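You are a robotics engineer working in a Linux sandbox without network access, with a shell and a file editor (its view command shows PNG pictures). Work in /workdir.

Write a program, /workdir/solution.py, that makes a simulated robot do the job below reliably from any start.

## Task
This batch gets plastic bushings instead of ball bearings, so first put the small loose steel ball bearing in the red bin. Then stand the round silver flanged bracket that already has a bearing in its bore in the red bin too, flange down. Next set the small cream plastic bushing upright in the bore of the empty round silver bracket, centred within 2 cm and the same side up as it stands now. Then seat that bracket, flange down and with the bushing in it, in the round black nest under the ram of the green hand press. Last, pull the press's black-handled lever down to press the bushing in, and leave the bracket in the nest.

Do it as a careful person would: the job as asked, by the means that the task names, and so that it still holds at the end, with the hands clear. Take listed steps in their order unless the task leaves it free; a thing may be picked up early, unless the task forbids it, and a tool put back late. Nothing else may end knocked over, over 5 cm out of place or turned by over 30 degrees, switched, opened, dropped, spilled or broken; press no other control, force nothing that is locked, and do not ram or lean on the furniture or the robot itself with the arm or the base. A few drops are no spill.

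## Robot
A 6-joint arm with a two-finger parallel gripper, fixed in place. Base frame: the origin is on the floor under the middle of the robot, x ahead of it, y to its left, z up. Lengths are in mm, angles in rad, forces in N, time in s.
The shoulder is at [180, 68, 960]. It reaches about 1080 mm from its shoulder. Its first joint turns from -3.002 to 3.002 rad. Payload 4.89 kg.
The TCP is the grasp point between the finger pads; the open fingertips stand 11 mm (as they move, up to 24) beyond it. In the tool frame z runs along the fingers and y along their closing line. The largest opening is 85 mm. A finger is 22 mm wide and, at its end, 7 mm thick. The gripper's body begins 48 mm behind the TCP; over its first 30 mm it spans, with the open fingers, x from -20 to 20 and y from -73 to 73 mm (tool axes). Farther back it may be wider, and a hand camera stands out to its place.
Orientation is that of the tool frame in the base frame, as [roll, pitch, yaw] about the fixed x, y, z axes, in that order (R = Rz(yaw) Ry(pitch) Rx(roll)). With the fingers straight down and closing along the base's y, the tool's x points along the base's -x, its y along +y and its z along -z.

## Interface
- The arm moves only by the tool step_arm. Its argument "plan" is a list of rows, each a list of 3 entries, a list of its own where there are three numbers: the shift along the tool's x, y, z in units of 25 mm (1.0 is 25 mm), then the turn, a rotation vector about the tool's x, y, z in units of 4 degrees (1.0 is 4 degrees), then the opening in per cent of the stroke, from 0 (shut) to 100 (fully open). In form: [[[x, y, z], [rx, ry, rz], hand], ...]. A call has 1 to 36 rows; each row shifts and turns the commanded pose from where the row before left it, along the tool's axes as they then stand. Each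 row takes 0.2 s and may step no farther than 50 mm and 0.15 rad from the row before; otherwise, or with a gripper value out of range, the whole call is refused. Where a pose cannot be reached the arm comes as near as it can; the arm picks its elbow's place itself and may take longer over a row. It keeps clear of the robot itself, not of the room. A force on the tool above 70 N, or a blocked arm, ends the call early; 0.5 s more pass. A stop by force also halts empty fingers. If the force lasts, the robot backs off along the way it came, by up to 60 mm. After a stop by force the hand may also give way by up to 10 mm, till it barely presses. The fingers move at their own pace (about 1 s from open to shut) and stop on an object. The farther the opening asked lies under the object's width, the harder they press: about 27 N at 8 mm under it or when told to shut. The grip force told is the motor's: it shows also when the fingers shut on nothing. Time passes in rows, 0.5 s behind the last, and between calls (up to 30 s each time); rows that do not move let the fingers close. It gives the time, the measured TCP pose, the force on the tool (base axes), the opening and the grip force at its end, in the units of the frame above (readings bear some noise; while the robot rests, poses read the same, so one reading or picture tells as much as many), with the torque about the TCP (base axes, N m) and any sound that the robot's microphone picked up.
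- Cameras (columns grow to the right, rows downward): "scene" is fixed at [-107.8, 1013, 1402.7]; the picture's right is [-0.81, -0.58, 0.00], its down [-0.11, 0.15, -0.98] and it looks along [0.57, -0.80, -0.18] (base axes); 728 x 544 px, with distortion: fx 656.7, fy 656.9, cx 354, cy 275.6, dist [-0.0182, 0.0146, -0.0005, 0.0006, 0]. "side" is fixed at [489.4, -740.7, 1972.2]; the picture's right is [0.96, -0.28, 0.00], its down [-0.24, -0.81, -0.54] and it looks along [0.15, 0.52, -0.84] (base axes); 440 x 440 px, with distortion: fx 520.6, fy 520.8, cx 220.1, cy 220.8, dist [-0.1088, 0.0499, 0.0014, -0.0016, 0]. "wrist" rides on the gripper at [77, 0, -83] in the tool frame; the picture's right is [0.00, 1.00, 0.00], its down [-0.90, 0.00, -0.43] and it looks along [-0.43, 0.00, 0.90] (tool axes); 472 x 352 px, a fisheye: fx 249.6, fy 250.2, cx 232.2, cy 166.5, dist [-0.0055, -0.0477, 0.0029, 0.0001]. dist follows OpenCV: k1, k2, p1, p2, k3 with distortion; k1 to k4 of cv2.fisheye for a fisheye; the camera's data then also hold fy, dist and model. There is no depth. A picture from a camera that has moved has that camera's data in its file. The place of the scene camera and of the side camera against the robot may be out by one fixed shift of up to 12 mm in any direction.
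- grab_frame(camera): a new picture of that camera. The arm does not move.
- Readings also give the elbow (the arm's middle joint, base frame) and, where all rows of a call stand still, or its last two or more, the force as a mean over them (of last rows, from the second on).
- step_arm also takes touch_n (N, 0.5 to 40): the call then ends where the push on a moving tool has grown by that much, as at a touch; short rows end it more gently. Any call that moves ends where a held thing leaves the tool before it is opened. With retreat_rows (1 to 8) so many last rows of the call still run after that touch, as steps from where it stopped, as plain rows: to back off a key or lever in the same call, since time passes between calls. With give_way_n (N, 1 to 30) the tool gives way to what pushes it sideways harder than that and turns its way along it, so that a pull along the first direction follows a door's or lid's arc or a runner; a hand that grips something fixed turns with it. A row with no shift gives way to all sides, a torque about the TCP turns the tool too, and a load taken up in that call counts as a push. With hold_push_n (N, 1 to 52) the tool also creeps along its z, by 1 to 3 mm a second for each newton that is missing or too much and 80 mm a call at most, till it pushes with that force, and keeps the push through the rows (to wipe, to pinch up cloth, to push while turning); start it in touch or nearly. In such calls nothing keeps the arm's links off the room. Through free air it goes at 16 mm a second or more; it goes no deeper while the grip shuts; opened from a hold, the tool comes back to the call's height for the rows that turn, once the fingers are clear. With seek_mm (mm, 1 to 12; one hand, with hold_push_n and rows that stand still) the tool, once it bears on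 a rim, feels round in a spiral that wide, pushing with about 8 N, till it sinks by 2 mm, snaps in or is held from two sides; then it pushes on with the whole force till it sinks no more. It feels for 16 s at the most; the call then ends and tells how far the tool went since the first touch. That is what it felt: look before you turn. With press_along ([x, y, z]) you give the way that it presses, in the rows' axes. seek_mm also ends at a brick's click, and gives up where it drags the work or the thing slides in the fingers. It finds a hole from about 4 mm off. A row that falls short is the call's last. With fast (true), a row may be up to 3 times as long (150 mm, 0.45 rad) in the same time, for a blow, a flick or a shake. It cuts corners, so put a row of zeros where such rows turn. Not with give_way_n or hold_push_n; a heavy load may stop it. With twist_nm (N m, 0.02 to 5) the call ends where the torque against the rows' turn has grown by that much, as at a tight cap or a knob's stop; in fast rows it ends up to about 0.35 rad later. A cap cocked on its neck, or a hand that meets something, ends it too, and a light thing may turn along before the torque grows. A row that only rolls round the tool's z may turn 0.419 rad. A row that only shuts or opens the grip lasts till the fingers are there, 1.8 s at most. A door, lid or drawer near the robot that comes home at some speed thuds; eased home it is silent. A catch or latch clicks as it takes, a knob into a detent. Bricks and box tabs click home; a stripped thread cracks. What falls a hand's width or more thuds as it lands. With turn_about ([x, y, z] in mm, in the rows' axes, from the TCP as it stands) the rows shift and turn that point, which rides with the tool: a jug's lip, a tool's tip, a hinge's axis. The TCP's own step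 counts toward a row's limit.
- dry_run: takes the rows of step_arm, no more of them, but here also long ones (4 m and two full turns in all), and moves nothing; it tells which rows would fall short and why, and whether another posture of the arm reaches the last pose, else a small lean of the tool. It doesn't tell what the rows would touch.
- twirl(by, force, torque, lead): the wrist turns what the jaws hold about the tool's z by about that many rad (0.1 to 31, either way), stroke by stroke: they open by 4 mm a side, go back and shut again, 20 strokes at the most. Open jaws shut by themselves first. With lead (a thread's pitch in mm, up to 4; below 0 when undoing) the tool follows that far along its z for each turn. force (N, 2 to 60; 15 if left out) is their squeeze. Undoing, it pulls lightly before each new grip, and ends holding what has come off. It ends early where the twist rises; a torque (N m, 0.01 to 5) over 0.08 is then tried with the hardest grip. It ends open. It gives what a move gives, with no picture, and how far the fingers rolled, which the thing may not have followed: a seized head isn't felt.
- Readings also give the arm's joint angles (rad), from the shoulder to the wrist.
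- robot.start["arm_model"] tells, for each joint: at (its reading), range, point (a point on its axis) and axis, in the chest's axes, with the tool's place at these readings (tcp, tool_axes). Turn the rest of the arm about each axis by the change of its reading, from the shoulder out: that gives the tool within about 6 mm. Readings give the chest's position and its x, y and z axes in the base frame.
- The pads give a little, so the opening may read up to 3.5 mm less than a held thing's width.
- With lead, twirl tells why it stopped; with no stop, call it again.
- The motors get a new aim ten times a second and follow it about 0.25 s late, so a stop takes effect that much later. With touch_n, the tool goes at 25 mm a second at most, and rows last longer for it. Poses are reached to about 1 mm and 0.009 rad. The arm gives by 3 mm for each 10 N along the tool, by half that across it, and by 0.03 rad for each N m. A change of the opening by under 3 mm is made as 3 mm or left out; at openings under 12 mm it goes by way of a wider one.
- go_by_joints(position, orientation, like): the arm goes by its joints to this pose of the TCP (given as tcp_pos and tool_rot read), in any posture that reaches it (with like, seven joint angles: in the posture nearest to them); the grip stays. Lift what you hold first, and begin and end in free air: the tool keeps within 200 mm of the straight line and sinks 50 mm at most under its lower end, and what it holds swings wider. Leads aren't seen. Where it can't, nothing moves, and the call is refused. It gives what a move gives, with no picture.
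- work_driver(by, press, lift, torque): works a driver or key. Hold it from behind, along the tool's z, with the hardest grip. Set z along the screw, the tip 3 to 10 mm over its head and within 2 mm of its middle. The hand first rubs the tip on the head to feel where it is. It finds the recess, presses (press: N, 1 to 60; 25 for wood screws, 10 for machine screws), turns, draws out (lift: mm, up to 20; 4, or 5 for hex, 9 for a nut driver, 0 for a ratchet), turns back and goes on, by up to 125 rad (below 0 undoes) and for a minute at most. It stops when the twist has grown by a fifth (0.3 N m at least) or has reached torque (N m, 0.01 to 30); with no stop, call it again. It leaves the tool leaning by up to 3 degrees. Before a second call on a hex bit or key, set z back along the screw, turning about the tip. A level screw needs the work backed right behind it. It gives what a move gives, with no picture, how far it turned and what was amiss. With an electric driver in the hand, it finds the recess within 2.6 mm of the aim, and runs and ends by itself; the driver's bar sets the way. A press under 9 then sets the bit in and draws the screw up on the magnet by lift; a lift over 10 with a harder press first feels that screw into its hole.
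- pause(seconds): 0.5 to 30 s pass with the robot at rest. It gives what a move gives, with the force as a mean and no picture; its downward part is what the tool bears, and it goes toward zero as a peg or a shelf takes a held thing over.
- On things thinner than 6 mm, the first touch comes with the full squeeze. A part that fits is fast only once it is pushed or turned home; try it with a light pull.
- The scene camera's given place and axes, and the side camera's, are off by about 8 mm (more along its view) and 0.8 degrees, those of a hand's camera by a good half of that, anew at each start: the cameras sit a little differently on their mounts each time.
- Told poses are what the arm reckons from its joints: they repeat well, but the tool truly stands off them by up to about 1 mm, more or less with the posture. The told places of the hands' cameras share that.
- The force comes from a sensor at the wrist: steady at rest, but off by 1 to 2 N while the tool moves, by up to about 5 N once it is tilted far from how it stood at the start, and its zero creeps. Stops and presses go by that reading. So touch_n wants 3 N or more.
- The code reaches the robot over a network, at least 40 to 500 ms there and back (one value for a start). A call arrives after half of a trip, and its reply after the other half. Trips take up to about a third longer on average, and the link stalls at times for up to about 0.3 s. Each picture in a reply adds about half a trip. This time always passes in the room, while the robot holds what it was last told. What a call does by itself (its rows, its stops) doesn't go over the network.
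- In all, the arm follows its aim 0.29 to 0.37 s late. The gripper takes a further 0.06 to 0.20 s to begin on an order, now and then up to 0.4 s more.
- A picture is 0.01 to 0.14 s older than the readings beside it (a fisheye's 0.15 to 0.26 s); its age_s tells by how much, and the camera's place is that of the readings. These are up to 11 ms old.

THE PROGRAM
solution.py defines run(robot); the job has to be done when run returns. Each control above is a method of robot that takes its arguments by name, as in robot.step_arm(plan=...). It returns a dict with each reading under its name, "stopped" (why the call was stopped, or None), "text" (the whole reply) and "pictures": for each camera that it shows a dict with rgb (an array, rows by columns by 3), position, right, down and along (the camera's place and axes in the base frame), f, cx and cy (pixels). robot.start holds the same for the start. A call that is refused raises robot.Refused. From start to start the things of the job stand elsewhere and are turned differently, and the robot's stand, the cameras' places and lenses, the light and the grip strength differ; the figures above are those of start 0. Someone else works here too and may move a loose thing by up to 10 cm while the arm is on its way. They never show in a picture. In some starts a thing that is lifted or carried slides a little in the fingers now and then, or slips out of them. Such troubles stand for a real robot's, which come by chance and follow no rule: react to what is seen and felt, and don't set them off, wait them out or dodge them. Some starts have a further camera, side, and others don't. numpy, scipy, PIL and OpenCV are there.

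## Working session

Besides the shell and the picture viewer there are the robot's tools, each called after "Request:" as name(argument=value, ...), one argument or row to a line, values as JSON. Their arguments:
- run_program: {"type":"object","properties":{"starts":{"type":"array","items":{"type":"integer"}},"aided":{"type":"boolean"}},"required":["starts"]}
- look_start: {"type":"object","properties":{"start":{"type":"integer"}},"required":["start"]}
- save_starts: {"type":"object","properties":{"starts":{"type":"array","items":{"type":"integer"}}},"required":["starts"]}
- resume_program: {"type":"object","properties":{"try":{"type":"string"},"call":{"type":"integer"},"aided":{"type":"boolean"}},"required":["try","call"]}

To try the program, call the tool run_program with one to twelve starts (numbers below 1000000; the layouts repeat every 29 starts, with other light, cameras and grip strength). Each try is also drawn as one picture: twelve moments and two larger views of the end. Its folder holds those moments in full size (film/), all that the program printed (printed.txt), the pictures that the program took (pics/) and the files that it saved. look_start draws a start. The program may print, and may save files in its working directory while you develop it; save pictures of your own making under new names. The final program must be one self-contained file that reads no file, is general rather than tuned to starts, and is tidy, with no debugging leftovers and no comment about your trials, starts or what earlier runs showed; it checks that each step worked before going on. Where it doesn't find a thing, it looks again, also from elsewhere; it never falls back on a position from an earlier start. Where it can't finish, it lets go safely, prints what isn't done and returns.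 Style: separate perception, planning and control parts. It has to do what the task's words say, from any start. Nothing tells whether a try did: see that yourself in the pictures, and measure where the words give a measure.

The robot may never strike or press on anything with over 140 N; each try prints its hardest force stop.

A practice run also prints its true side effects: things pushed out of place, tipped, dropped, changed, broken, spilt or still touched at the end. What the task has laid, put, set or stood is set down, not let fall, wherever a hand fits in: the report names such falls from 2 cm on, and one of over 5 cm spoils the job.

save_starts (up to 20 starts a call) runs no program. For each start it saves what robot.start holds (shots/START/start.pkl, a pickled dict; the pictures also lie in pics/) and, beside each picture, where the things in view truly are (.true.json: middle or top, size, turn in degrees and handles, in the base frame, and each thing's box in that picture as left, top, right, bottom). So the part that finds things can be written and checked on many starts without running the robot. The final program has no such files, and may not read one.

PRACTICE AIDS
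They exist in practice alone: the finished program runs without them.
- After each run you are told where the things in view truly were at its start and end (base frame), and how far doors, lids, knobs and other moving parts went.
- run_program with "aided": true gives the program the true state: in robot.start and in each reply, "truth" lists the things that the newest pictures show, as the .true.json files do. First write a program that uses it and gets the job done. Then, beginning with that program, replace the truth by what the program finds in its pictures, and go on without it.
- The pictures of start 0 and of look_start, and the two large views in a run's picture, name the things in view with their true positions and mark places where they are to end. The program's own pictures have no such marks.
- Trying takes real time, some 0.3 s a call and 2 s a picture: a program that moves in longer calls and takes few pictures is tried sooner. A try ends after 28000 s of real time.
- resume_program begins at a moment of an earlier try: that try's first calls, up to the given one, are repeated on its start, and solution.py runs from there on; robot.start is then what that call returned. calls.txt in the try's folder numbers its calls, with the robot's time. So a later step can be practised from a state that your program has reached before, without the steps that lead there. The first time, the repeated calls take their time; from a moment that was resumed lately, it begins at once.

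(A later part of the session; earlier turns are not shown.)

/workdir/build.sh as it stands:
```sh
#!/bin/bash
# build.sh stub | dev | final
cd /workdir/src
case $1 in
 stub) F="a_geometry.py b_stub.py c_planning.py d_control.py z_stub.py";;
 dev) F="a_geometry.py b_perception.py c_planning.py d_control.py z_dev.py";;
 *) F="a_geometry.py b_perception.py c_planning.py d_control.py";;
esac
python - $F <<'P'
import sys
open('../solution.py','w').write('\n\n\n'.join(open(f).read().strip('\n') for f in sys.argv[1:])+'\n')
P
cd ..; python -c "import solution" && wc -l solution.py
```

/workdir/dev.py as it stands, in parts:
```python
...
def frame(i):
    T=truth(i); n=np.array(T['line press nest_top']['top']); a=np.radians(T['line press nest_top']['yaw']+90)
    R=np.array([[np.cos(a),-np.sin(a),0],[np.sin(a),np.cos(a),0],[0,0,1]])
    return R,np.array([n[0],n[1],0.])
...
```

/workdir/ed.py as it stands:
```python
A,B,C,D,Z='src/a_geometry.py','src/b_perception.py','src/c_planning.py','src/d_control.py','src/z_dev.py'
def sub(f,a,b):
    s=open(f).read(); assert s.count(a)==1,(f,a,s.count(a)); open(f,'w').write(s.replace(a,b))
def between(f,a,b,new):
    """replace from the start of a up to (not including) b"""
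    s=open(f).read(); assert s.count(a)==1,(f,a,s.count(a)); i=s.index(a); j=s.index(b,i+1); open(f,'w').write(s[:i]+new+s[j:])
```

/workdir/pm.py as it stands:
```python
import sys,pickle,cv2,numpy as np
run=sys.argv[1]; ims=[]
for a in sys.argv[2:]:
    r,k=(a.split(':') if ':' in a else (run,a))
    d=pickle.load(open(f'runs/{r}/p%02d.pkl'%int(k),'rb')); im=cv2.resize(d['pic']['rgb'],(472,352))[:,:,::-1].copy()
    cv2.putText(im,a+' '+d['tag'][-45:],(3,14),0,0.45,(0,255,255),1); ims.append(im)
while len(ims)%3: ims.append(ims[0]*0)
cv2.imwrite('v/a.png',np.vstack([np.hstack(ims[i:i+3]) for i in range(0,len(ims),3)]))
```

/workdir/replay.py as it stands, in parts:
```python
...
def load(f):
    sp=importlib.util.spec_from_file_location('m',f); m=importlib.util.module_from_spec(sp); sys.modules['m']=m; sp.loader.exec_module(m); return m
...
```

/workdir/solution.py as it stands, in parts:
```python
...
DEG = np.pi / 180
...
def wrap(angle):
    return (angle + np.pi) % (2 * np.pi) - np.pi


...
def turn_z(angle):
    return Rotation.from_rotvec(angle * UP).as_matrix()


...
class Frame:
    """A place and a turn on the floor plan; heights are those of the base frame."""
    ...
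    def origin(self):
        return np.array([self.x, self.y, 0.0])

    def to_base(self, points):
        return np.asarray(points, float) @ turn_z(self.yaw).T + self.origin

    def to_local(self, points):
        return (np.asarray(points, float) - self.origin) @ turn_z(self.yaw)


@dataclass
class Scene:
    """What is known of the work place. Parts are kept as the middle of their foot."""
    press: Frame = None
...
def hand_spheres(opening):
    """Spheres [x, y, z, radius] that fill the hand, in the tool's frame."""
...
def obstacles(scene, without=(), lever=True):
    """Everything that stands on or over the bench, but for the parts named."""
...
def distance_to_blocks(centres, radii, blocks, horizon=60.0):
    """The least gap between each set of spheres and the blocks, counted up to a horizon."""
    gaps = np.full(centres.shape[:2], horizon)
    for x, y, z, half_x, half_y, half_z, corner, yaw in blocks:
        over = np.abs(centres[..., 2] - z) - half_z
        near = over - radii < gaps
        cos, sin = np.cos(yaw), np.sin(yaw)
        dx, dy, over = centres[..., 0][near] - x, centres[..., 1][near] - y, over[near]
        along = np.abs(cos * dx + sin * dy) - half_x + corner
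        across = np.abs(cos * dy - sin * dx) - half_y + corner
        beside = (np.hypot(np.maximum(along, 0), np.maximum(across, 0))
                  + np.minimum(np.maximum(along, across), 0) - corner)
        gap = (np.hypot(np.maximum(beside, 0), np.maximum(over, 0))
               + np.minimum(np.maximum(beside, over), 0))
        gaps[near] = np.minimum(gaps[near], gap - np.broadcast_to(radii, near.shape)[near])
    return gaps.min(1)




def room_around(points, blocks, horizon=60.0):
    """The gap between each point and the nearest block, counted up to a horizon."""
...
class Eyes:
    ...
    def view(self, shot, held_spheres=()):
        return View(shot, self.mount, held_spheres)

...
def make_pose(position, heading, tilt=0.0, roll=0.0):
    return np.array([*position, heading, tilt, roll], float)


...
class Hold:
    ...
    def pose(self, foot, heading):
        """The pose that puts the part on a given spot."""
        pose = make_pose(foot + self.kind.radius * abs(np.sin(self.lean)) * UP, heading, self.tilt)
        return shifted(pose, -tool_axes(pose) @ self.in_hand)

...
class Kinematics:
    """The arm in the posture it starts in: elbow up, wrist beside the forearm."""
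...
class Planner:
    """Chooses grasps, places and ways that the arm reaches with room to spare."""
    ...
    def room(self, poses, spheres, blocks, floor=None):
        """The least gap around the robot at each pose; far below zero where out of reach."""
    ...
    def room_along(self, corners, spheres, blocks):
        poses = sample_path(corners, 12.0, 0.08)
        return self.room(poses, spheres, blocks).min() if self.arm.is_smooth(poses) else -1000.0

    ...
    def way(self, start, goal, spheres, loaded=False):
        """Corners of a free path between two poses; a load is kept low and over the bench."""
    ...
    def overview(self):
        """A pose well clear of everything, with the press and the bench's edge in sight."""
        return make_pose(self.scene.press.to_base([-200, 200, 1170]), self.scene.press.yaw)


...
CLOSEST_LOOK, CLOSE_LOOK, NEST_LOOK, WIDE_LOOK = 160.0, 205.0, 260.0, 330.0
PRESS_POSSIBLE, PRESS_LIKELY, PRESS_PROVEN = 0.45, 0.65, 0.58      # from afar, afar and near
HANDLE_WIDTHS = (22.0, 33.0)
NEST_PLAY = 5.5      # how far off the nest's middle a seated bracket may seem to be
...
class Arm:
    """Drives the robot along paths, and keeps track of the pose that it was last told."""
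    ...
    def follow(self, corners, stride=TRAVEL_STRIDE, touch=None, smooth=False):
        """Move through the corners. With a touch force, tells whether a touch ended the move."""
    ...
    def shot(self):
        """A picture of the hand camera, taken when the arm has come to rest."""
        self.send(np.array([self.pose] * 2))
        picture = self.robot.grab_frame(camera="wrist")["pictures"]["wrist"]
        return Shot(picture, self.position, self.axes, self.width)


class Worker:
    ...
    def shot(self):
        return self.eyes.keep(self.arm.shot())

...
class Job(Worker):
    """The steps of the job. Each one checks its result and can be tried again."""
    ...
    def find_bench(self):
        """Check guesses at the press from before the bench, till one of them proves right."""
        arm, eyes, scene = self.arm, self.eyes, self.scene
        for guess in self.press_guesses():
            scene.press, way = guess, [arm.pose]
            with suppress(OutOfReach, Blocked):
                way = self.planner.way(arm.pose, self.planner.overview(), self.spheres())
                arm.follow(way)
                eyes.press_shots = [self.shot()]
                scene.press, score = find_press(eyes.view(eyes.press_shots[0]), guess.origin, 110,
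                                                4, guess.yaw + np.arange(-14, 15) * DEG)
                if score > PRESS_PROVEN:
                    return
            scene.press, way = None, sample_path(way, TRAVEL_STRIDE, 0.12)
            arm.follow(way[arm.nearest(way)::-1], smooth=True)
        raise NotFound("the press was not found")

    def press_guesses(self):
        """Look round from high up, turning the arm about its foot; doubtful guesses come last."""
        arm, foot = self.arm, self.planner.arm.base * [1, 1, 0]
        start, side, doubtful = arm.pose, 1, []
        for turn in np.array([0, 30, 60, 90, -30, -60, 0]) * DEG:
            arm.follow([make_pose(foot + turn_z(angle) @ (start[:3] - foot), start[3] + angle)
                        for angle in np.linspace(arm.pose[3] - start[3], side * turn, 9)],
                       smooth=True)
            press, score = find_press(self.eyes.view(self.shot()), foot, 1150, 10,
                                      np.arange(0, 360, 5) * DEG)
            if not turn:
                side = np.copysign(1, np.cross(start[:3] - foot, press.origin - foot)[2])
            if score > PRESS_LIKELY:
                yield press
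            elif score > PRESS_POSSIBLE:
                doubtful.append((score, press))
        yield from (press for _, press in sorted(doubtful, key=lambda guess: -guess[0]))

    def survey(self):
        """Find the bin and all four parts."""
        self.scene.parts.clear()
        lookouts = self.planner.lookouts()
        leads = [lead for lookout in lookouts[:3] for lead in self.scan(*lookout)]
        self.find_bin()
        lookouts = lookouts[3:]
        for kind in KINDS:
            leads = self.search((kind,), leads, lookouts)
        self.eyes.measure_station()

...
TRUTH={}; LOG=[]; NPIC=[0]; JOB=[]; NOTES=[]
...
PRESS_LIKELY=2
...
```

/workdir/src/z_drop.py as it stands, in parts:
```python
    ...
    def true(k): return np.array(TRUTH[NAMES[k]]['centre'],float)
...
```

Request:
run_program(
  starts=[218,160,5,156,18,23],
  aided=true,
)

```text
start 218: the program ran to its end; ended at 170 s after 61 calls; force stops 0; side effects: none; picture: runs/025_start218/film.png
truly, at the start (base frame, mm): ball bearing middle [187.0, 876.0, 754.0], turned 178.0 degrees; red reject bin middle [51.0, 731.0, 787.0], turned -95.0 degrees; loaded bearing bracket middle [169.0, 518.0, 758.0], turned 102.0 degrees; red reject bin top [51.0, 731.0, 753.0], turned -95.0 degrees; drive coupling middle [196.0, 603.0, 758.0], turned -47.0 degrees; bearing bracket middle [256.0, 631.0, 758.0], turned -53.0 degrees; line press nest top [382.0, 792.0, 800.0], turned 45.0 degrees; line press lever middle [378.0, 872.0, 1265.0], turned to -0.0 degrees (shut 0.0, open 100.0); power meter power switch middle [-188.0, 499.0, 1326.0], turned to -0.0 degrees (shut 0.0, open 50.0)
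truly, at the end (base frame, mm): ball bearing middle [187.0, 876.0, 754.0], turned 178.0 degrees; red reject bin middle [51.0, 731.0, 787.0], turned -95.0 degrees; loaded bearing bracket middle [169.0, 518.0, 758.0], turned 102.0 degrees; red reject bin top [51.0, 731.0, 753.0], turned -95.0 degrees; drive coupling middle [196.0, 603.0, 758.0], turned -47.0 degrees; bearing bracket middle [256.0, 631.0, 758.0], turned -53.0 degrees; line press nest top [382.0, 792.0, 800.0], turned 45.0 degrees; line press lever middle [378.0, 872.0, 1265.0], turned to -0.0 degrees (shut 0.0, open 100.0); power meter power switch middle [-188.0, 499.0, 1326.0], turned to -0.0 degrees (shut 0.0, open 50.0)
truly, parts that move: line press lever turns from 0 (shut) to 100 (open) degrees: -0 at the start, -0 to -0 on the way, -0 at the end; power meter power switch turns from 0 (shut) to 50 (open) degrees: -0 at the start, -0 to -0 on the way, -0 at the end
press 1150 0.55 [-42.  -2.] -5
press 1150 0.55 [-32.  -2.] 0
press 1150 0.39 [ 638. -792.] -80
press 1150 0.55 [ -442. -1322.] 90
press 1150 0.49 [-812. -612.] 0
Trying to find the press: the arm fell short.
press 1150 0.49 [-812. -612.] 0
Trying to find the press: the arm fell short.
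press 1150 0.49 [ 628. -502.] -130
press 1150 0.55 [-42.  -2.] 0
press 1150 0.56 [-32.  -2.] 0
press 1150 0.39 [ 638. -782.] -85
Trying to find the press: the arm fell short.
press 1150 0.52 [-812. -612.] 0
Trying to find the press: the arm fell short.
press 1150 0.51 [-812. -612.] 0
Trying to find the press: the arm fell short.
press 1150 0.52 [-812. -612.] 0
Trying to find the press: the arm fell short.
press 1150 0.51 [-812. -612.] 0
Trying to find the press: the arm fell short.
press 1150 0.51 [-812. -612.] 0
Trying to find the press: the arm fell short.
Not done: find the press; find the bin and the parts; put the ball bearing in the bin; stand the loaded bracket in the bin; set the bushing in the empty bracket; seat the bracket in the nest; press the bushing in.

start 160: the program ran to its end; ended at 251 s after 88 calls; force stops 0; side effects: none; picture: runs/025_start160/film.png
truly, at the start (base frame, mm): ball bearing middle [187.0, 876.0, 754.0], turned 178.0 degrees; red reject bin middle [51.0, 731.0, 787.0], turned -95.0 degrees; loaded bearing bracket middle [169.0, 518.0, 758.0], turned 102.0 degrees; red reject bin top [51.0, 731.0, 753.0], turned -95.0 degrees; drive coupling middle [196.0, 603.0, 758.0], turned -47.0 degrees; bearing bracket middle [256.0, 631.0, 758.0], turned -53.0 degrees; line press nest top [382.0, 792.0, 800.0], turned 45.0 degrees; line press lever middle [378.0, 872.0, 1265.0], turned to -0.0 degrees (shut 0.0, open 100.0); power meter power switch middle [-188.0, 499.0, 1326.0], turned to -0.0 degrees (shut 0.0, open 50.0)
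truly, at the end (base frame, mm): ball bearing middle [187.0, 876.0, 754.0], turned 178.0 degrees; red reject bin middle [51.0, 731.0, 787.0], turned -95.0 degrees; loaded bearing bracket middle [169.0, 518.0, 758.0], turned 102.0 degrees; red reject bin top [51.0, 731.0, 753.0], turned -95.0 degrees; drive coupling middle [196.0, 603.0, 758.0], turned -47.0 degrees; bearing bracket middle [256.0, 631.0, 758.0], turned -53.0 degrees; line press nest top [382.0, 792.0, 800.0], turned 45.0 degrees; line press lever middle [378.0, 872.0, 1265.0], turned to -0.0 degrees (shut 0.0, open 100.0); power meter power switch middle [-188.0, 499.0, 1326.0], turned to -0.0 degrees (shut 0.0, open 50.0)
truly, parts that move: line press lever turns from 0 (shut) to 100 (open) degrees: -0 at the start, -0 to -0 on the way, -0 at the end; power meter power switch turns from 0 (shut) to 50 (open) degrees: -0 at the start, -0 to -0 on the way, -0 at the end
press 1150 0.59 [-22.   8.] -10
press 1150 0.64 [-12.   8.] 5
press 1150 0.57 [ -222. -1612.] 85
press 1150 0.58 [ -402. -1382.] 85
press 1150 0.49 [ 708. -472.] -130
Trying to find the press: the arm fell short.
press 1150 0.5 [  38. -422.] -25
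press 1150 0.45 [-12. -12.] -15
press 1150 0.57 [-22.   8.] 0
press 1150 0.61 [-2. -2.] 0
Trying to find the press: the arm fell short.
press 1150 0.5 [-812. -602.] 0
Trying to find the press: the arm fell short.
press 1150 0.49 [  38. -422.] -25
press 1150 0.46 [-12. -12.] -15
press 1150 0.57 [-22.   8.] 0
press 1150 0.62 [-2. -2.] 0
Trying to find the press: the arm fell short.
press 1150 0.5 [-812. -602.] 0
Trying to find the press: the arm fell short.
press 1150 0.49 [ 108. -412.] -30
press 1150 0.46 [-12. -12.] -15
press 1150 0.57 [-22.   8.] 0
press 1150 0.62 [-2. -2.] 0
Trying to find the press: the arm fell short.
press 1150 0.49 [  38. -432.] -30
press 1150 0.47 [-52.  18.] 0
press 1150 0.57 [-22.   8.] 0
press 1150 0.59 [-2. -2.] 0
Trying to find the press: the arm fell short.
press 1150 0.5 [-812. -602.] 0
Trying to find the press: the arm fell short.
Not done: find the press; find the bin and the parts; put the ball bearing in the bin; stand the loaded bracket in the bin; set the bushing in the empty bracket; seat the bracket in the nest; press the bushing in.

start 5: the program ran to its end; ended at 328 s after 109 calls; force stops 0; side effects: none; picture: runs/025_start5/film.png
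truly, at the start (base frame, mm): ball bearing middle [784.0, -266.0, 754.0], turned -118.0 degrees; red reject bin middle [938.0, -165.0, 787.0], turned -12.0 degrees; loaded bearing bracket middle [726.0, -226.0, 758.0], turned 107.0 degrees; red reject bin top [938.0, -165.0, 753.0], turned -12.0 degrees; drive coupling middle [757.0, 152.0, 758.0], turned -39.0 degrees; bearing bracket middle [941.0, -31.0, 758.0], turned 24.0 degrees; line press nest top [790.0, -380.0, 800.0], turned -90.0 degrees; line press lever middle [849.0, -434.0, 1265.0], turned to -0.0 degrees (shut 0.0, open 100.0)
truly, at the end (base frame, mm): ball bearing middle [784.0, -266.0, 754.0], turned -118.0 degrees; red reject bin middle [938.0, -165.0, 787.0], turned -12.0 degrees; loaded bearing bracket middle [726.0, -226.0, 758.0], turned 107.0 degrees; red reject bin top [938.0, -165.0, 753.0], turned -12.0 degrees; drive coupling middle [757.0, 152.0, 758.0], turned -39.0 degrees; bearing bracket middle [941.0, -31.0, 758.0], turned 24.0 degrees; line press nest top [790.0, -380.0, 800.0], turned -90.0 degrees; line press lever middle [849.0, -434.0, 1265.0], turned to -0.0 degrees (shut 0.0, open 100.0)
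truly, parts that move: line press lever turns from 0 (shut) to 100 (open) degrees: -0 at the start, -0 to -0 on the way, -0 at the end
press 1150 0.61 [-20.  10.] 0
press 1150 0.75 [-20.  10.] 0
press 1150 0.71 [-20.  10.] -5
Trying to find the press: the arm fell short.
press 1150 0.71 [-20.  10.] -5
press 1150 0.75 [-20.  10.] 0
press 1150 0.6 [-30.  10.] 0
press 1150 0.74 [-30.  10.] 0
Trying to find the press: the arm fell short.
press 1150 0.56 [-20.  10.] -5
press 1150 0.76 [-20.  10.] 0
press 1150 0.75 [-20.  10.] 0
press 1150 0.74 [-30.  10.] 0
Trying to find the press: the arm fell short.
press 1150 0.56 [-20.  10.] 0
press 1150 0.76 [-20.  10.] 0
press 1150 0.75 [-30.  10.] 0
press 1150 0.74 [-30.  10.] 0
Trying to find the press: the arm fell short.
press 1150 0.55 [-20.  10.] 0
press 1150 0.75 [-20.  10.] 0
press 1150 0.74 [-30.  10.] 0
press 1150 0.74 [-30.  10.] 0
Trying to find the press: the arm fell short.
press 1150 0.55 [-20.  10.] -5
press 1150 0.75 [-20.  10.] 0
press 1150 0.75 [-30.  10.] 0
press 1150 0.74 [-30.  10.] 0
Trying to find the press: the arm fell short.
press 1150 0.56 [-20.  10.] 0
press 1150 0.76 [-20.  10.] 0
press 1150 0.75 [-30.  10.] 0
press 1150 0.74 [-30.  10.] 0
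Trying to find the press: the arm fell short.
press 1150 0.56 [-20.  10.] 0
press 1150 0.75 [-20.  10.] 0
press 1150 0.75 [-30.  10.] 0
press 1150 0.74 [-30.  10.] 0
Trying to find the press: the arm fell short.
Not done: find the press; find the bin and the parts; put the ball bearing in the bin; stand the loaded bracket in the bin; set the bushing in the empty bracket; seat the bracket in the nest; press the bushing in.

start 156: the program ran to its end; ended at 361 s after 112 calls; force stops 0; side effects: none; picture: runs/025_start156/film.png
truly, at the start (base frame, mm): ball bearing middle [858.0, -237.0, 754.0], turned 126.0 degrees; red reject bin middle [1004.0, -160.0, 787.0], turned -88.0 degrees; loaded bearing bracket middle [853.0, -313.0, 758.0], turned 108.0 degrees; red reject bin top [1004.0, -160.0, 753.0], turned -88.0 degrees; drive coupling middle [884.0, 21.0, 758.0], turned -96.0 degrees; bearing bracket middle [787.0, 69.0, 758.0], turned -121.0 degrees; line press nest top [790.0, -430.0, 800.0], turned -90.0 degrees; line press lever middle [849.0, -484.0, 1265.0], turned to -0.0 degrees (shut 0.0, open 100.0)
truly, at the end (base frame, mm): ball bearing middle [858.0, -237.0, 754.0], turned 126.0 degrees; red reject bin middle [1004.0, -160.0, 787.0], turned -88.0 degrees; loaded bearing bracket middle [853.0, -313.0, 758.0], turned 108.0 degrees; red reject bin top [1004.0, -160.0, 753.0], turned -88.0 degrees; drive coupling middle [884.0, 21.0, 758.0], turned -96.0 degrees; bearing bracket middle [787.0, 69.0, 758.0], turned -121.0 degrees; line press nest top [790.0, -430.0, 800.0], turned -90.0 degrees; line press lever middle [849.0, -484.0, 1265.0], turned to -0.0 degrees (shut 0.0, open 100.0)
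truly, parts that move: line press lever turns from 0 (shut) to 100 (open) degrees: -0 at the start, -0 to -0 on the way, -0 at the end
press 1150 0.66 [-20.   0.] 5
press 1150 0.76 [-10.   0.] 0
press 1150 0.77 [-0.  0.] 0
press 1150 0.49 [ 10. 300.] 5
Trying to find the press: the arm fell short.
press 1150 0.68 [-20.   0.] 5
press 1150 0.77 [-10. -10.] 0
press 1150 0.76 [-0.  0.] 0
press 1150 0.51 [ -60. 1320.] 95
Trying to find the press: the arm fell short.
press 1150 0.68 [-20.   0.] 5
press 1150 0.77 [-10. -10.] 0
press 1150 0.75 [-0.  0.] 0
press 1150 0.47 [ 10. 390.] 5
Trying to find the press: the arm fell short.
press 1150 0.68 [-20.   0.] 5
press 1150 0.78 [-10. -10.] 0
press 1150 0.75 [-0.  0.] 0
press 1150 0.48 [-120. 1330.] 95
Trying to find the press: the arm fell short.
press 1150 0.68 [-20.   0.] 5
press 1150 0.78 [-10.   0.] 0
press 1150 0.75 [-0.  0.] 0
press 1150 0.48 [-1170.  1350.] 50
Trying to find the press: the arm fell short.
press 1150 0.68 [-20.   0.] 5
press 1150 0.77 [-10.   0.] 0
press 1150 0.75 [-0.  0.] 0
press 1150 0.48 [-1170.  1350.] 50
Trying to find the press: the arm fell short.
press 1150 0.69 [-20.   0.] 5
press 1150 0.78 [-10.   0.] 0
press 1150 0.75 [-0.  0.] 0
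press 1150 0.47 [ 10. 390.] 5
Trying to find the press: the arm fell short.
press 1150 0.68 [-20.   0.] 5
press 1150 0.77 [-10.   0.] 0
press 1150 0.75 [-0.  0.] 0
press 1150 0.47 [-120. 1320.] 95
Trying to find the press: the arm fell short.
Not done: find the press; find the bin and the parts; put the ball bearing in the bin; stand the loaded bracket in the bin; set the bushing in the empty bracket; seat the bracket in the nest; press the bushing in.

start 18: the program ran to its end; ended at 362 s after 112 calls; force stops 0; side effects: none; picture: runs/025_start18/film.png
truly, at the start (base frame, mm): ball bearing middle [816.0, 24.0, 754.0], turned -178.0 degrees; red reject bin middle [950.0, -210.0, 787.0], turned 135.0 degrees; loaded bearing bracket middle [745.0, -247.0, 758.0], turned 103.0 degrees; red reject bin top [950.0, -210.0, 753.0], turned 135.0 degrees; drive coupling middle [808.0, 149.0, 758.0], turned 72.0 degrees; bearing bracket middle [772.0, -75.0, 758.0], turned 110.0 degrees; line press nest top [790.0, -380.0, 800.0], turned -90.0 degrees; line press lever middle [849.0, -434.0, 1265.0], turned to -0.0 degrees (shut 0.0, open 100.0)
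truly, at the end (base frame, mm): ball bearing middle [816.0, 24.0, 754.0], turned -178.0 degrees; red reject bin middle [950.0, -210.0, 787.0], turned 135.0 degrees; loaded bearing bracket middle [745.0, -247.0, 758.0], turned 103.0 degrees; red reject bin top [950.0, -210.0, 753.0], turned 135.0 degrees; drive coupling middle [808.0, 149.0, 758.0], turned 72.0 degrees; bearing bracket middle [772.0, -75.0, 758.0], turned 110.0 degrees; line press nest top [790.0, -380.0, 800.0], turned -90.0 degrees; line press lever middle [849.0, -434.0, 1265.0], turned to -0.0 degrees (shut 0.0, open 100.0)
truly, parts that move: line press lever turns from 0 (shut) to 100 (open) degrees: -0 at the start, -0 to -0 on the way, -0 at the end
press 1150 0.69 [-20.   0.] 5
press 1150 0.79 [-10.   0.] 0
press 1150 0.8 [-0.  0.] 0
press 1150 0.53 [-1210.  1360.] 50
Trying to find the press: the arm fell short.
press 1150 0.7 [-20.   0.] 5
press 1150 0.81 [-10.   0.] 0
press 1150 0.79 [-0.  0.] 0
press 1150 0.46 [ 150. 1090.] -30
Trying to find the press: the arm fell short.
press 1150 0.71 [-20.   0.] 5
press 1150 0.81 [-10.   0.] 0
press 1150 0.79 [-0.  0.] 0
press 1150 0.45 [ -0. 320.] 5
Trying to find the press: the arm fell short.
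press 1150 0.71 [-20.   0.] 5
press 1150 0.8 [-10.   0.] 0
press 1150 0.78 [-0.  0.] 0
press 1150 0.45 [ 150. 1120.] -25
Trying to find the press: the arm fell short.
press 1150 0.71 [-20.   0.] 5
press 1150 0.81 [-10.   0.] 0
press 1150 0.78 [-0.  0.] 0
press 1150 0.45 [ 150. 1120.] -25
Trying to find the press: the arm fell short.
press 1150 0.71 [-20.   0.] 5
press 1150 0.8 [-10.   0.] 0
press 1150 0.79 [-0.  0.] 0
press 1150 0.45 [ 150. 1100.] -30
Trying to find the press: the arm fell short.
press 1150 0.7 [-20.   0.] 5
press 1150 0.81 [-10.   0.] 0
press 1150 0.78 [-0.  0.] 0
press 1150 0.45 [ 150. 1100.] -30
Trying to find the press: the arm fell short.
press 1150 0.71 [-20.   0.] 5
press 1150 0.8 [-10.   0.] 0
press 1150 0.78 [-0.  0.] 0
press 1150 0.46 [ -0. 320.] 5
Trying to find the press: the arm fell short.
Not done: find the press; find the bin and the parts; put the ball bearing in the bin; stand the loaded bracket in the bin; set the bushing in the empty bracket; seat the bracket in the nest; press the bushing in.

start 23: the program ran to its end; ended at 91 s after 34 calls; force stops 0; side effects: none; picture: runs/025_start23/film.png
truly, at the start (base frame, mm): ball bearing middle [641.0, 338.0, 754.0], turned -179.0 degrees; red reject bin middle [650.0, 619.0, 787.0], turned -35.0 degrees; loaded bearing bracket middle [783.0, 511.0, 758.0], turned -98.0 degrees; red reject bin top [650.0, 619.0, 753.0], turned -35.0 degrees; drive coupling middle [484.0, 627.0, 758.0], turned -54.0 degrees; bearing bracket middle [730.0, 402.0, 758.0], turned 148.0 degrees; line press nest top [792.0, 255.0, 800.0], turned -45.0 degrees; line press lever middle [872.0, 258.0, 1265.0], turned to -0.0 degrees (shut 0.0, open 100.0)
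truly, at the end (base frame, mm): ball bearing middle [641.0, 338.0, 754.0], turned -179.0 degrees; red reject bin middle [650.0, 619.0, 787.0], turned -35.0 degrees; loaded bearing bracket middle [783.0, 511.0, 758.0], turned -98.0 degrees; red reject bin top [650.0, 619.0, 753.0], turned -35.0 degrees; drive coupling middle [484.0, 627.0, 758.0], turned -54.0 degrees; bearing bracket middle [730.0, 402.0, 758.0], turned 148.0 degrees; line press nest top [792.0, 255.0, 800.0], turned -45.0 degrees; line press lever middle [872.0, 258.0, 1265.0], turned to -0.0 degrees (shut 0.0, open 100.0); line press ram middle [792.0, 255.0, 1025.0], slid to 0.0 (shut 0.0, open 40.0); ball bearing middle [783.0, 511.0, 768.0], slid to 0.0 (shut 0.0, open 6.0); tape roll middle [975.0, 86.0, 822.0], turned -105.0 degrees; tape roll middle [975.0, 86.0, 774.0], turned -135.0 degrees
truly, parts that move: line press lever turns from 0 (shut) to 100 (open) degrees: -0 at the start, -0 to -0 on the way, -0 at the end; line press ram slides from 0 (shut) to 40 (open) mm: 0 at the start, 0 to 0 on the way, 0 at the end; ball bearing slides from 0 (shut) to 6 (open) mm: 0 at the start, 0 to 0 on the way, 0 at the end
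press 1150 0.77 [-2. -5.] 0
press 1150 0.78 [-2.  5.] 0
press 1150 0.81 [-12.  -5.] 0
press 1150 0.59 [-22. -15.] 0
press 1150 0.5 [-142.  105.] 0
press 1150 0.58 [-22.  -5.] -5
press 1150 0.77 [-12.  -5.] 0
press 110 0.35 [-101.  108.] -1
press 110 0.78 [ 0. -1.] 2
station Frame(x=np.float64(791.2935120933676), y=np.float64(254.93132320329525), yaw=np.float64(0.7844247538383564))
```

```bash
cd /workdir && python - <<'E'
import pickle,numpy as np
np.set_printoptions(suppress=True,linewidth=200)
for s,n in ((218,16),(5,12),(156,14),(23,16)):
    L=pickle.load(open(f'runs/025_start{s}/log.pkl','rb')); print(s)
    for r,k,t in L[:n]:
        if k>2: print(k,np.round(r['tcp_pos']),np.round(r['tool_rot'],2),np.round(r['joint angles'],2),r['stopped'],round(r['t'],1))
E
sed -n 1,14p runs/025_start5/calls.txt | cut -c1-220; python pm.py 025_start218 0 1 2 3 025_start5:2 025_start23:3
```

```text
218
10 [ 132.  398. 1480.] [ 3.14 -0.    2.62] [1.05 0.25 0.   0.21 0.46 1.57 1.58] None 10.7
10 [ 321.  308. 1480.] [-3.14 -0.    2.1 ] [0.53 0.25 0.   0.21 0.46 1.57 1.57] None 20.4
10 [ 440.  137. 1480.] [3.14 0.   1.58] [0.01 0.25 0.   0.22 0.47 1.57 1.57] None 30.0
26 [-249.  261. 1480.] [-3.14  0.   -2.62] [2.1  0.25 0.   0.21 0.46 1.57 1.58] None 42.7
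10 [-271.  231. 1480.] [ 3.14  0.   -2.52] [2.19 0.25 0.   0.22 0.46 1.57 1.58] None 50.8
6 [-249.  261. 1480.] [ 3.14 -0.   -2.62] [2.1  0.26 0.   0.2  0.46 1.57 1.58] None 53.0
10 [-272.  232. 1480.] [ 3.14  0.   -2.52] [2.2  0.26 0.   0.2  0.46 1.57 1.58] None 62.4
6 [-249.  261. 1480.] [-3.14 -0.   -2.62] [2.1  0.25 0.   0.21 0.46 1.57 1.57] None 64.5
5
10 [ 310. -213. 1480.] [-3.14 -0.    2.61] [-1.12  0.01  0.    0.52  0.53  1.57 -0.6 ] None 10.3
10 [ 170. -310. 1480.] [3.14 0.   2.09] [-1.65  0.    0.    0.53  0.54  1.57 -0.6 ] None 19.6
10 [ 167. -311. 1480.] [-3.14  0.    2.09] [-1.66  0.    0.    0.53  0.54  1.57 -0.6 ] None 27.0
10 [ 309. -215. 1480.] [ 3.14 -0.    2.62] [-1.13  0.    0.    0.53  0.53  1.57 -0.61] None 38.6
156
10 [ 348. -216. 1480.] [ 3.14  0.   -2.62] [-1.02  0.09  0.    0.44  0.52  1.57 -1.55] None 10.9
10 [ 418.  -42. 1480.] [-3.14  0.   -2.1 ] [-0.5   0.09  0.    0.44  0.52  1.57 -1.54] None 20.6
10 [ 391.  142. 1480.] [ 3.14  0.   -1.57] [ 0.02  0.09  0.    0.44  0.52  1.57 -1.55] None 30.2
26 [ 183. -336. 1480.] [-3.14  0.    3.09] [-1.61  0.08  0.    0.45  0.53  1.57 -1.55] None 41.7
8 [ 232. -314. 1480.] [ 3.13 -0.   -3.04] [-1.45  0.09  0.    0.43  0.51  1.57 -1.55] None 44.3
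10 [ 366. -186. 1481.] [ 3.14  0.   -2.52] [-0.93  0.09  0.    0.44  0.52  1.57 -1.55] None 55.5
23
10 [ 337.  236. 1480.] [ 3.14 -0.    2.62] [0.32 0.1  0.   0.43 0.52 1.57 0.85] None 9.8
10 [ 418.   66. 1480.] [-3.14 -0.    2.09] [-0.2   0.1   0.    0.42  0.52  1.57  0.85] None 18.6
10 [ 403. -122. 1480.] [-3.14 -0.    1.57] [-0.72  0.1   0.    0.42  0.52  1.57  0.85] None 27.4
26 [  -6.  358. 1480.] [ 3.14 -0.   -2.62] [1.37 0.1  0.   0.43 0.52 1.57 0.85] None 39.3
10 [-176.  276. 1480.] [ 3.14  0.   -2.09] [1.9  0.09 0.   0.44 0.53 1.57 0.85] None 48.4
18 [ 182.  341. 1480.] [3.14 0.   3.14] [0.85 0.09 0.   0.43 0.53 1.57 0.85] None 59.0
13 [ 321.  426. 1170.] [ 3.14 -0.   -2.36] [ 0.75 -0.02  0.    1.52  1.5   1.57 -0.03] None 68.5
1 1.2 s step_arm
2 2.5 s step_arm
3 2.7 s grab_frame
4 10.3 s step_arm
5 11.6 s step_arm
6 11.8 s grab_frame
7 19.6 s step_arm
8 20.9 s step_arm
9 21.1 s grab_frame
10 27.0 s step_arm
11 28.1 s step_arm
12 29.4 s step_arm
13 30.6 s step_arm
14 30.9 s grab_frame
```

View /workdir/v/a.png

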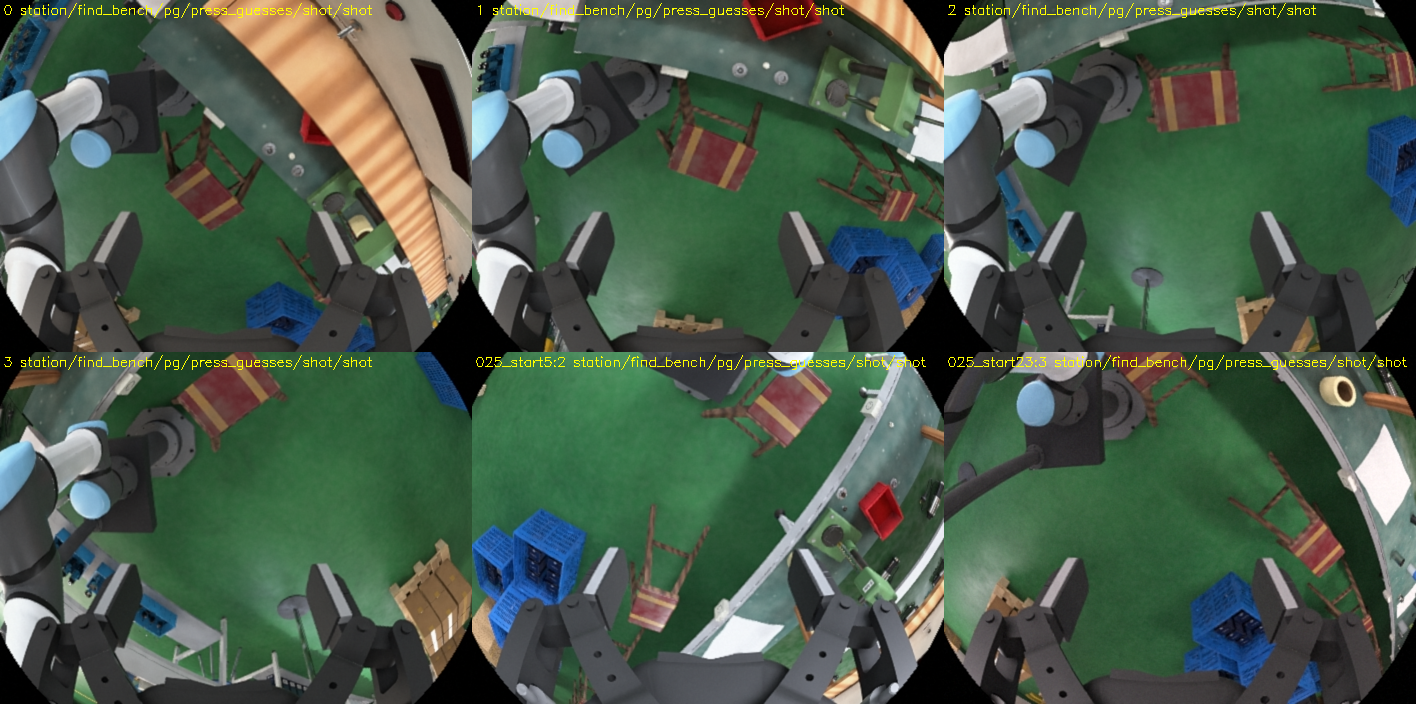

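```bash
cd /workdir && python - <<'E'
from ed import *
between(D,'    def press_guesses(self):','    def survey(self):','''    def press_guesses(self):
        """Look round from high up, for places of the press that one view or two bear out well."""
        arm, foot = self.arm, self.planner.arm.base * [1, 1, 0]
        start, swing, side, seen = arm.pose, arm.reading["joint angles"][0], 1, []
        for turn in np.array([0, 30, 60, -30, -60, 0]) * DEG:
            if turn and abs(swing + side * turn) > WIDEST_SWING:
                continue
            arm.follow([make_pose(foot + turn_z(angle) @ (start[:3] - foot), start[3] + angle)
                        for angle in np.linspace(arm.pose[3] - start[3], side * turn, 9)],
                       smooth=True)
            press, score = find_press(self.eyes.view(self.shot()), foot, 1150, 10,
                                      np.arange(0, 360, 5) * DEG)
            if not turn:
                side = np.copysign(1, np.cross(start[:3] - foot, press.origin - foot)[2])
            seen.append((press, score - 0.3))
            if sum(weight for other, weight in seen if other.is_near(press)) > 0.35:
                yield press

''')
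sub(D,'PRESS_POSSIBLE, PRESS_LIKELY, PRESS_PROVEN = 0.45, 0.65, 0.58      # from afar, afar and near\n','WIDEST_SWING = 1.6      # of the first joint; farther round, the arm is at its own stand\n')
sub(D,'if score > PRESS_PROVEN:','if score > 0.58:')
sub(A,'''        return (np.asarray(points, float) - self.origin) @ turn_z(self.yaw)
''','''        return (np.asarray(points, float) - self.origin) @ turn_z(self.yaw)

    def is_near(self, other):
        turn = abs(wrap(other.yaw - self.yaw))
        return np.linalg.norm(other.origin - self.origin) < 100 and turn < 20 * DEG
''')
sub(A,'''    return gaps.min(1)




def room_around''','''    return gaps.min(1)


def room_around''')
E
python -c "
import dev; print([round(dev.load(i)['joint angles'][0],2) for i in range(29)])"
cat > src/z_press.py <<'E'
_fp=find_press
def find_press(v,m,reach,step,yaws):
    p,s=_fp(v,m,reach,step,yaws); n=TRUTH.get('line press nest_top')
    print('press',reach,round(s,2),np.round(p.origin[:2]-n['top'][:2]),round(wrap(p.yaw-(n['yaw']+90)*DEG)/DEG))
    return p,s
_pg=Job.press_guesses
def pg(s):
    for k,g in enumerate(_pg(s)):
        if not k: yield Frame(*g.to_base([0,250,0])[:2],g.yaw)
        elif k<3: continue
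        else: yield g
Job.press_guesses=pg
def stop(s): print('station',s.scene.press); raise KeyboardInterrupt
Job.survey=stop
_run2=run
def run(robot):
    try: _run2(robot)
    except KeyboardInterrupt: pass
E
sed -i 's/elif k<3: continue/elif k<1: continue/' src/z_press.py; ./build.sh dev && cat src/z_press.py >> solution.py
```

```text
[-1.06, -1.26, -1.04, -0.68, -0.04, -0.6, -0.19, -0.3, -1.27, -1.26, -0.7, -0.18, -0.42, -0.54, -1.04, 0.52, -0.27, -0.15, -1.53, -0.73, -1.42, -0.12, -1.22, 0.85, -0.36, -0.34, 0.0, -0.24, -0.81]
2099 solution.py
```

Request:
run_program(
  starts=[218,160,5,156],
  aided=true,
)

```text
start 218: the program ran to its end; ended at 69 s after 24 calls; force stops 0; side effects: none; picture: runs/026_start218/film.png
truly, at the start (base frame, mm): ball bearing middle [187.0, 876.0, 754.0], turned 178.0 degrees; red reject bin middle [51.0, 731.0, 787.0], turned -95.0 degrees; loaded bearing bracket middle [169.0, 518.0, 758.0], turned 102.0 degrees; red reject bin top [51.0, 731.0, 753.0], turned -95.0 degrees; drive coupling middle [196.0, 603.0, 758.0], turned -47.0 degrees; bearing bracket middle [256.0, 631.0, 758.0], turned -53.0 degrees; line press nest top [382.0, 792.0, 800.0], turned 45.0 degrees; line press lever middle [378.0, 872.0, 1265.0], turned to -0.0 degrees (shut 0.0, open 100.0); power meter power switch middle [-188.0, 499.0, 1326.0], turned to -0.0 degrees (shut 0.0, open 50.0)
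truly, at the end (base frame, mm): ball bearing middle [187.0, 876.0, 754.0], turned 178.0 degrees; red reject bin middle [51.0, 731.0, 787.0], turned -95.0 degrees; loaded bearing bracket middle [169.0, 518.0, 758.0], turned 102.0 degrees; red reject bin top [51.0, 731.0, 753.0], turned -95.0 degrees; drive coupling middle [196.0, 603.0, 758.0], turned -47.0 degrees; bearing bracket middle [256.0, 631.0, 758.0], turned -53.0 degrees; line press nest top [382.0, 792.0, 800.0], turned 45.0 degrees; line press lever middle [378.0, 872.0, 1265.0], turned to -0.0 degrees (shut 0.0, open 100.0); line press ram middle [382.0, 792.0, 1025.0], slid to 0.0 (shut 0.0, open 40.0); ball bearing middle [169.0, 518.0, 768.0], slid to 0.0 (shut 0.0, open 6.0); tape roll middle [538.0, 963.0, 822.0], turned -15.0 degrees; tape roll middle [538.0, 963.0, 774.0], turned -45.0 degrees
truly, parts that move: line press lever turns from 0 (shut) to 100 (open) degrees: -0 at the start, -0 to -0 on the way, -0 at the end; power meter power switch turns from 0 (shut) to 50 (open) degrees: -0 at the start, -0 to -0 on the way, -0 at the end; line press ram slides from 0 (shut) to 40 (open) mm: 0 at the start, 0 to 0 on the way, 0 at the end; ball bearing slides from 0 (shut) to 6 (open) mm: 0 at the start, 0 to 0 on the way, 0 at the end; voltage source power switch turns from 0 (shut) to 50 (open) degrees: -0 at the start, -0 to -0 on the way, -0 at the end
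press 1150 0.55 [-42.  -2.] -5
press 1150 0.55 [-32.  -2.] 5
press 1150 0.4 [ 618. -772.] -90
press 1150 0.54 [-42.  -2.] 0
press 110 0.75 [ 2. -2.] 2
station Frame(x=np.float64(381.16989968493107), y=np.float64(792.3711678926435), yaw=np.float64(2.3542244321635413))

start 160: the program ran to its end; ended at 66 s after 24 calls; force stops 0; side effects: none; picture: runs/026_start160/film.png
truly, at the start (base frame, mm): ball bearing middle [187.0, 876.0, 754.0], turned 178.0 degrees; red reject bin middle [51.0, 731.0, 787.0], turned -95.0 degrees; loaded bearing bracket middle [169.0, 518.0, 758.0], turned 102.0 degrees; red reject bin top [51.0, 731.0, 753.0], turned -95.0 degrees; drive coupling middle [196.0, 603.0, 758.0], turned -47.0 degrees; bearing bracket middle [256.0, 631.0, 758.0], turned -53.0 degrees; line press nest top [382.0, 792.0, 800.0], turned 45.0 degrees; line press lever middle [378.0, 872.0, 1265.0], turned to -0.0 degrees (shut 0.0, open 100.0); power meter power switch middle [-188.0, 499.0, 1326.0], turned to -0.0 degrees (shut 0.0, open 50.0)
truly, at the end (base frame, mm): ball bearing middle [187.0, 876.0, 754.0], turned 178.0 degrees; red reject bin middle [51.0, 731.0, 787.0], turned -95.0 degrees; loaded bearing bracket middle [169.0, 518.0, 758.0], turned 102.0 degrees; red reject bin top [51.0, 731.0, 753.0], turned -95.0 degrees; drive coupling middle [196.0, 603.0, 758.0], turned -47.0 degrees; bearing bracket middle [256.0, 631.0, 758.0], turned -53.0 degrees; line press nest top [382.0, 792.0, 800.0], turned 45.0 degrees; line press lever middle [378.0, 872.0, 1265.0], turned to -0.0 degrees (shut 0.0, open 100.0); line press ram middle [382.0, 792.0, 1025.0], slid to 0.0 (shut 0.0, open 40.0); ball bearing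 middle [169.0, 518.0, 768.0], slid to 0.0 (shut 0.0, open 6.0); tape roll middle [538.0, 963.0, 822.0], turned -15.0 degrees; tape roll middle [538.0, 963.0, 774.0], turned -45.0 degrees
truly, parts that move: line press lever turns from 0 (shut) to 100 (open) degrees: -0 at the start, -0 to -0 on the way, -0 at the end; power meter power switch turns from 0 (shut) to 50 (open) degrees: -0 at the start, -0 to -0 on the way, -0 at the end; line press ram slides from 0 (shut) to 40 (open) mm: 0 at the start, 0 to 0 on the way, 0 at the end; voltage source power switch turns from 0 (shut) to 50 (open) degrees: -0 at the start, -0 to -0 on the way, -0 at the end; ball bearing slides from 0 (shut) to 6 (open) mm: 0 at the start, 0 to 0 on the way, 0 at the end
press 1150 0.59 [-22.   8.] -10
press 1150 0.65 [-12.   8.] 5
press 1150 0.56 [ -212. -1602.] 85
press 1150 0.61 [-22.   8.] -10
press 110 0.72 [-2. -4.] 4
station Frame(x=np.float64(381.56913388475357), y=np.float64(793.1347076666469), yaw=np.float64(2.3545288177024313))

start 5: the program ran to its end; ended at 58 s after 22 calls; force stops 0; side effects: none; picture: runs/026_start5/film.png
truly, at the start (base frame, mm): ball bearing middle [784.0, -266.0, 754.0], turned -118.0 degrees; red reject bin middle [938.0, -165.0, 787.0], turned -12.0 degrees; loaded bearing bracket middle [726.0, -226.0, 758.0], turned 107.0 degrees; red reject bin top [938.0, -165.0, 753.0], turned -12.0 degrees; drive coupling middle [757.0, 152.0, 758.0], turned -39.0 degrees; bearing bracket middle [941.0, -31.0, 758.0], turned 24.0 degrees; line press nest top [790.0, -380.0, 800.0], turned -90.0 degrees; line press lever middle [849.0, -434.0, 1265.0], turned to -0.0 degrees (shut 0.0, open 100.0)
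truly, at the end (base frame, mm): ball bearing middle [784.0, -266.0, 754.0], turned -118.0 degrees; red reject bin middle [938.0, -165.0, 787.0], turned -12.0 degrees; loaded bearing bracket middle [726.0, -226.0, 758.0], turned 107.0 degrees; red reject bin top [938.0, -165.0, 753.0], turned -12.0 degrees; drive coupling middle [757.0, 152.0, 758.0], turned -39.0 degrees; bearing bracket middle [941.0, -31.0, 758.0], turned 24.0 degrees; line press nest top [790.0, -380.0, 800.0], turned -90.0 degrees; line press lever middle [849.0, -434.0, 1265.0], turned to -0.0 degrees (shut 0.0, open 100.0); ball bearing middle [726.0, -226.0, 768.0], slid to 0.0 (shut 0.0, open 6.0); line press ram middle [790.0, -380.0, 1025.0], slid to 0.0 (shut 0.0, open 40.0); tape roll middle [766.0, -550.0, 822.0], turned -150.0 degrees; tape roll middle [766.0, -550.0, 774.0], turned 180.0 degrees
truly, parts that move: line press lever turns from 0 (shut) to 100 (open) degrees: -0 at the start, -0 to -0 on the way, -0 at the end; line press ram slides from 0 (shut) to 40 (open) mm: 0 at the start, 0 to 0 on the way, 0 at the end; ball bearing slides from 0 (shut) to 6 (open) mm: 0 at the start, 0 to 0 on the way, 0 at the end
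press 1150 0.61 [-20.  10.] 0
press 1150 0.75 [-20.  10.] 0
press 110 0.34 [ -8. 152.] -2
press 1150 0.74 [-30.  10.] 0
press 110 0.67 [-10.  10.] -1
station Frame(x=np.float64(790.7674962522266), y=np.float64(-380.3553108409512), yaw=np.float64(-0.0006262741744954196))

start 156: the program ran to its end; ended at 49 s after 19 calls; force stops 0; side effects: none; picture: runs/026_start156/film.png
truly, at the start (base frame, mm): ball bearing middle [858.0, -237.0, 754.0], turned 126.0 degrees; red reject bin middle [1004.0, -160.0, 787.0], turned -88.0 degrees; loaded bearing bracket middle [853.0, -313.0, 758.0], turned 108.0 degrees; red reject bin top [1004.0, -160.0, 753.0], turned -88.0 degrees; drive coupling middle [884.0, 21.0, 758.0], turned -96.0 degrees; bearing bracket middle [787.0, 69.0, 758.0], turned -121.0 degrees; line press nest top [790.0, -430.0, 800.0], turned -90.0 degrees; line press lever middle [849.0, -484.0, 1265.0], turned to -0.0 degrees (shut 0.0, open 100.0)
truly, at the end (base frame, mm): ball bearing middle [858.0, -237.0, 754.0], turned 126.0 degrees; red reject bin middle [1004.0, -160.0, 787.0], turned -88.0 degrees; loaded bearing bracket middle [853.0, -313.0, 758.0], turned 108.0 degrees; red reject bin top [1004.0, -160.0, 753.0], turned -88.0 degrees; drive coupling middle [884.0, 21.0, 758.0], turned -96.0 degrees; bearing bracket middle [787.0, 69.0, 758.0], turned -121.0 degrees; line press nest top [790.0, -430.0, 800.0], turned -90.0 degrees; line press lever middle [849.0, -484.0, 1265.0], turned to -0.0 degrees (shut 0.0, open 100.0); line press ram middle [790.0, -430.0, 1025.0], slid to 0.0 (shut 0.0, open 40.0); ball bearing middle [853.0, -313.0, 768.0], slid to 0.0 (shut 0.0, open 6.0); tape roll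 middle [848.0, -600.0, 822.0], turned -150.0 degrees; tape roll middle [848.0, -600.0, 774.0], turned 180.0 degrees
truly, parts that move: line press lever turns from 0 (shut) to 100 (open) degrees: -0 at the start, -0 to -0 on the way, -0 at the end; line press ram slides from 0 (shut) to 40 (open) mm: 0 at the start, 0 to 0 on the way, 0 at the end; ball bearing slides from 0 (shut) to 6 (open) mm: 0 at the start, 0 to 0 on the way, 0 at the end
press 1150 0.66 [-20.   0.] 5
press 110 0.47 [ -2. 321.] 0
press 1150 0.76 [-10. -10.] 0
press 110 0.76 [ 2. -2.] 1
station Frame(x=np.float64(790.5258200791897), y=np.float64(-429.72296001876555), yaw=np.float64(-0.00036728815247804154))
```

```bash
cd /workdir && ./build.sh dev && cat > t_way1.py <<'E'
import pickle,glob,sys,dev,numpy as np
from solution import *
np.set_printoptions(suppress=True)
PAD=float(sys.argv[1]); rng=np.random.default_rng(0); seen=set(); out=[]
sts=[(i,dev.load(i)) for i in range(40)]+[(int(f.split('start')[1].split('/')[0]),pickle.load(open(f,'rb'))) for f in sorted(glob.glob('runs/0[12]*/start.pkl'))]
class R: pass
for n,st in sts:
    if n in seen or st['t']>0: continue
    seen.add(n); Rm,o=dev.frame(n%29); T=Frame(o[0],o[1],np.arctan2(Rm[1,0],Rm[0,0]))
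    r=R(); r.start=st; arm=Arm(r); kin=Kinematics(st); sp=hand_spheres(85); true=Planner(kin,Scene(press=T)); blocks=obstacles(true.scene)
    gaps=[]
    for k in range(8):
        g=Frame(T.x+rng.uniform(-45,45),T.y+rng.uniform(-45,45),T.yaw+rng.uniform(-10,10)*DEG); p=Planner(kin,Scene(press=g)); p.padding=PAD
        try: w=p.way(arm.pose,p.overview(),sp+[0,0,0,PAD])
        except OutOfReach as e: gaps.append(-99); continue
        gaps.append(true.room_along(w,sp,blocks))
    out.append((n,n%29,round(st['joint angles'][0],2),round(true.room(arm.pose,sp,blocks)[0]),sorted(np.round(gaps))[:4]))
print(len(out),'swing',np.percentile([o[2] for o in out],[0,5,50,95,100]))
for o in sorted(out,key=lambda o:o[4][0])[:8]: print(o)
E
python t_way1.py 0 > v/w0.txt & python t_way1.py 30 > v/w1.txt; wait; sed 's/np.float64//g' v/w0.txt v/w1.txt
```

```text
2099 solution.py
95 swing [-1.55  -1.326 -0.54   0.443  1.58 ]
(218, 15, 1.58, -1000, [(-1000.0), (-1000.0), (-1000.0), (-1000.0)])
(0, 0, -1.06, 60, [(60.0), (60.0), (60.0), (60.0)])
(1, 1, -1.26, 60, [(60.0), (60.0), (60.0), (60.0)])
(2, 2, -1.04, 60, [(60.0), (60.0), (60.0), (60.0)])
(3, 3, -0.68, 60, [(60.0), (60.0), (60.0), (60.0)])
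(4, 4, -0.04, 60, [(60.0), (60.0), (60.0), (60.0)])
(5, 5, -0.6, 60, [(60.0), (60.0), (60.0), (60.0)])
(6, 6, -0.19, 60, [(60.0), (60.0), (60.0), (60.0)])
95 swing [-1.55  -1.326 -0.54   0.443  1.58 ]
(218, 15, 1.58, -1000, [(-1000.0), (-1000.0), (-1000.0), (-1000.0)])
(0, 0, -1.06, 60, [(60.0), (60.0), (60.0), (60.0)])
(1, 1, -1.26, 60, [(60.0), (60.0), (60.0), (60.0)])
(2, 2, -1.04, 60, [(60.0), (60.0), (60.0), (60.0)])
(3, 3, -0.68, 60, [(60.0), (60.0), (60.0), (60.0)])
(4, 4, -0.04, 60, [(60.0), (60.0), (60.0), (60.0)])
(5, 5, -0.6, 60, [(60.0), (60.0), (60.0), (60.0)])
(6, 6, -0.19, 60, [(60.0), (60.0), (60.0), (60.0)])
```

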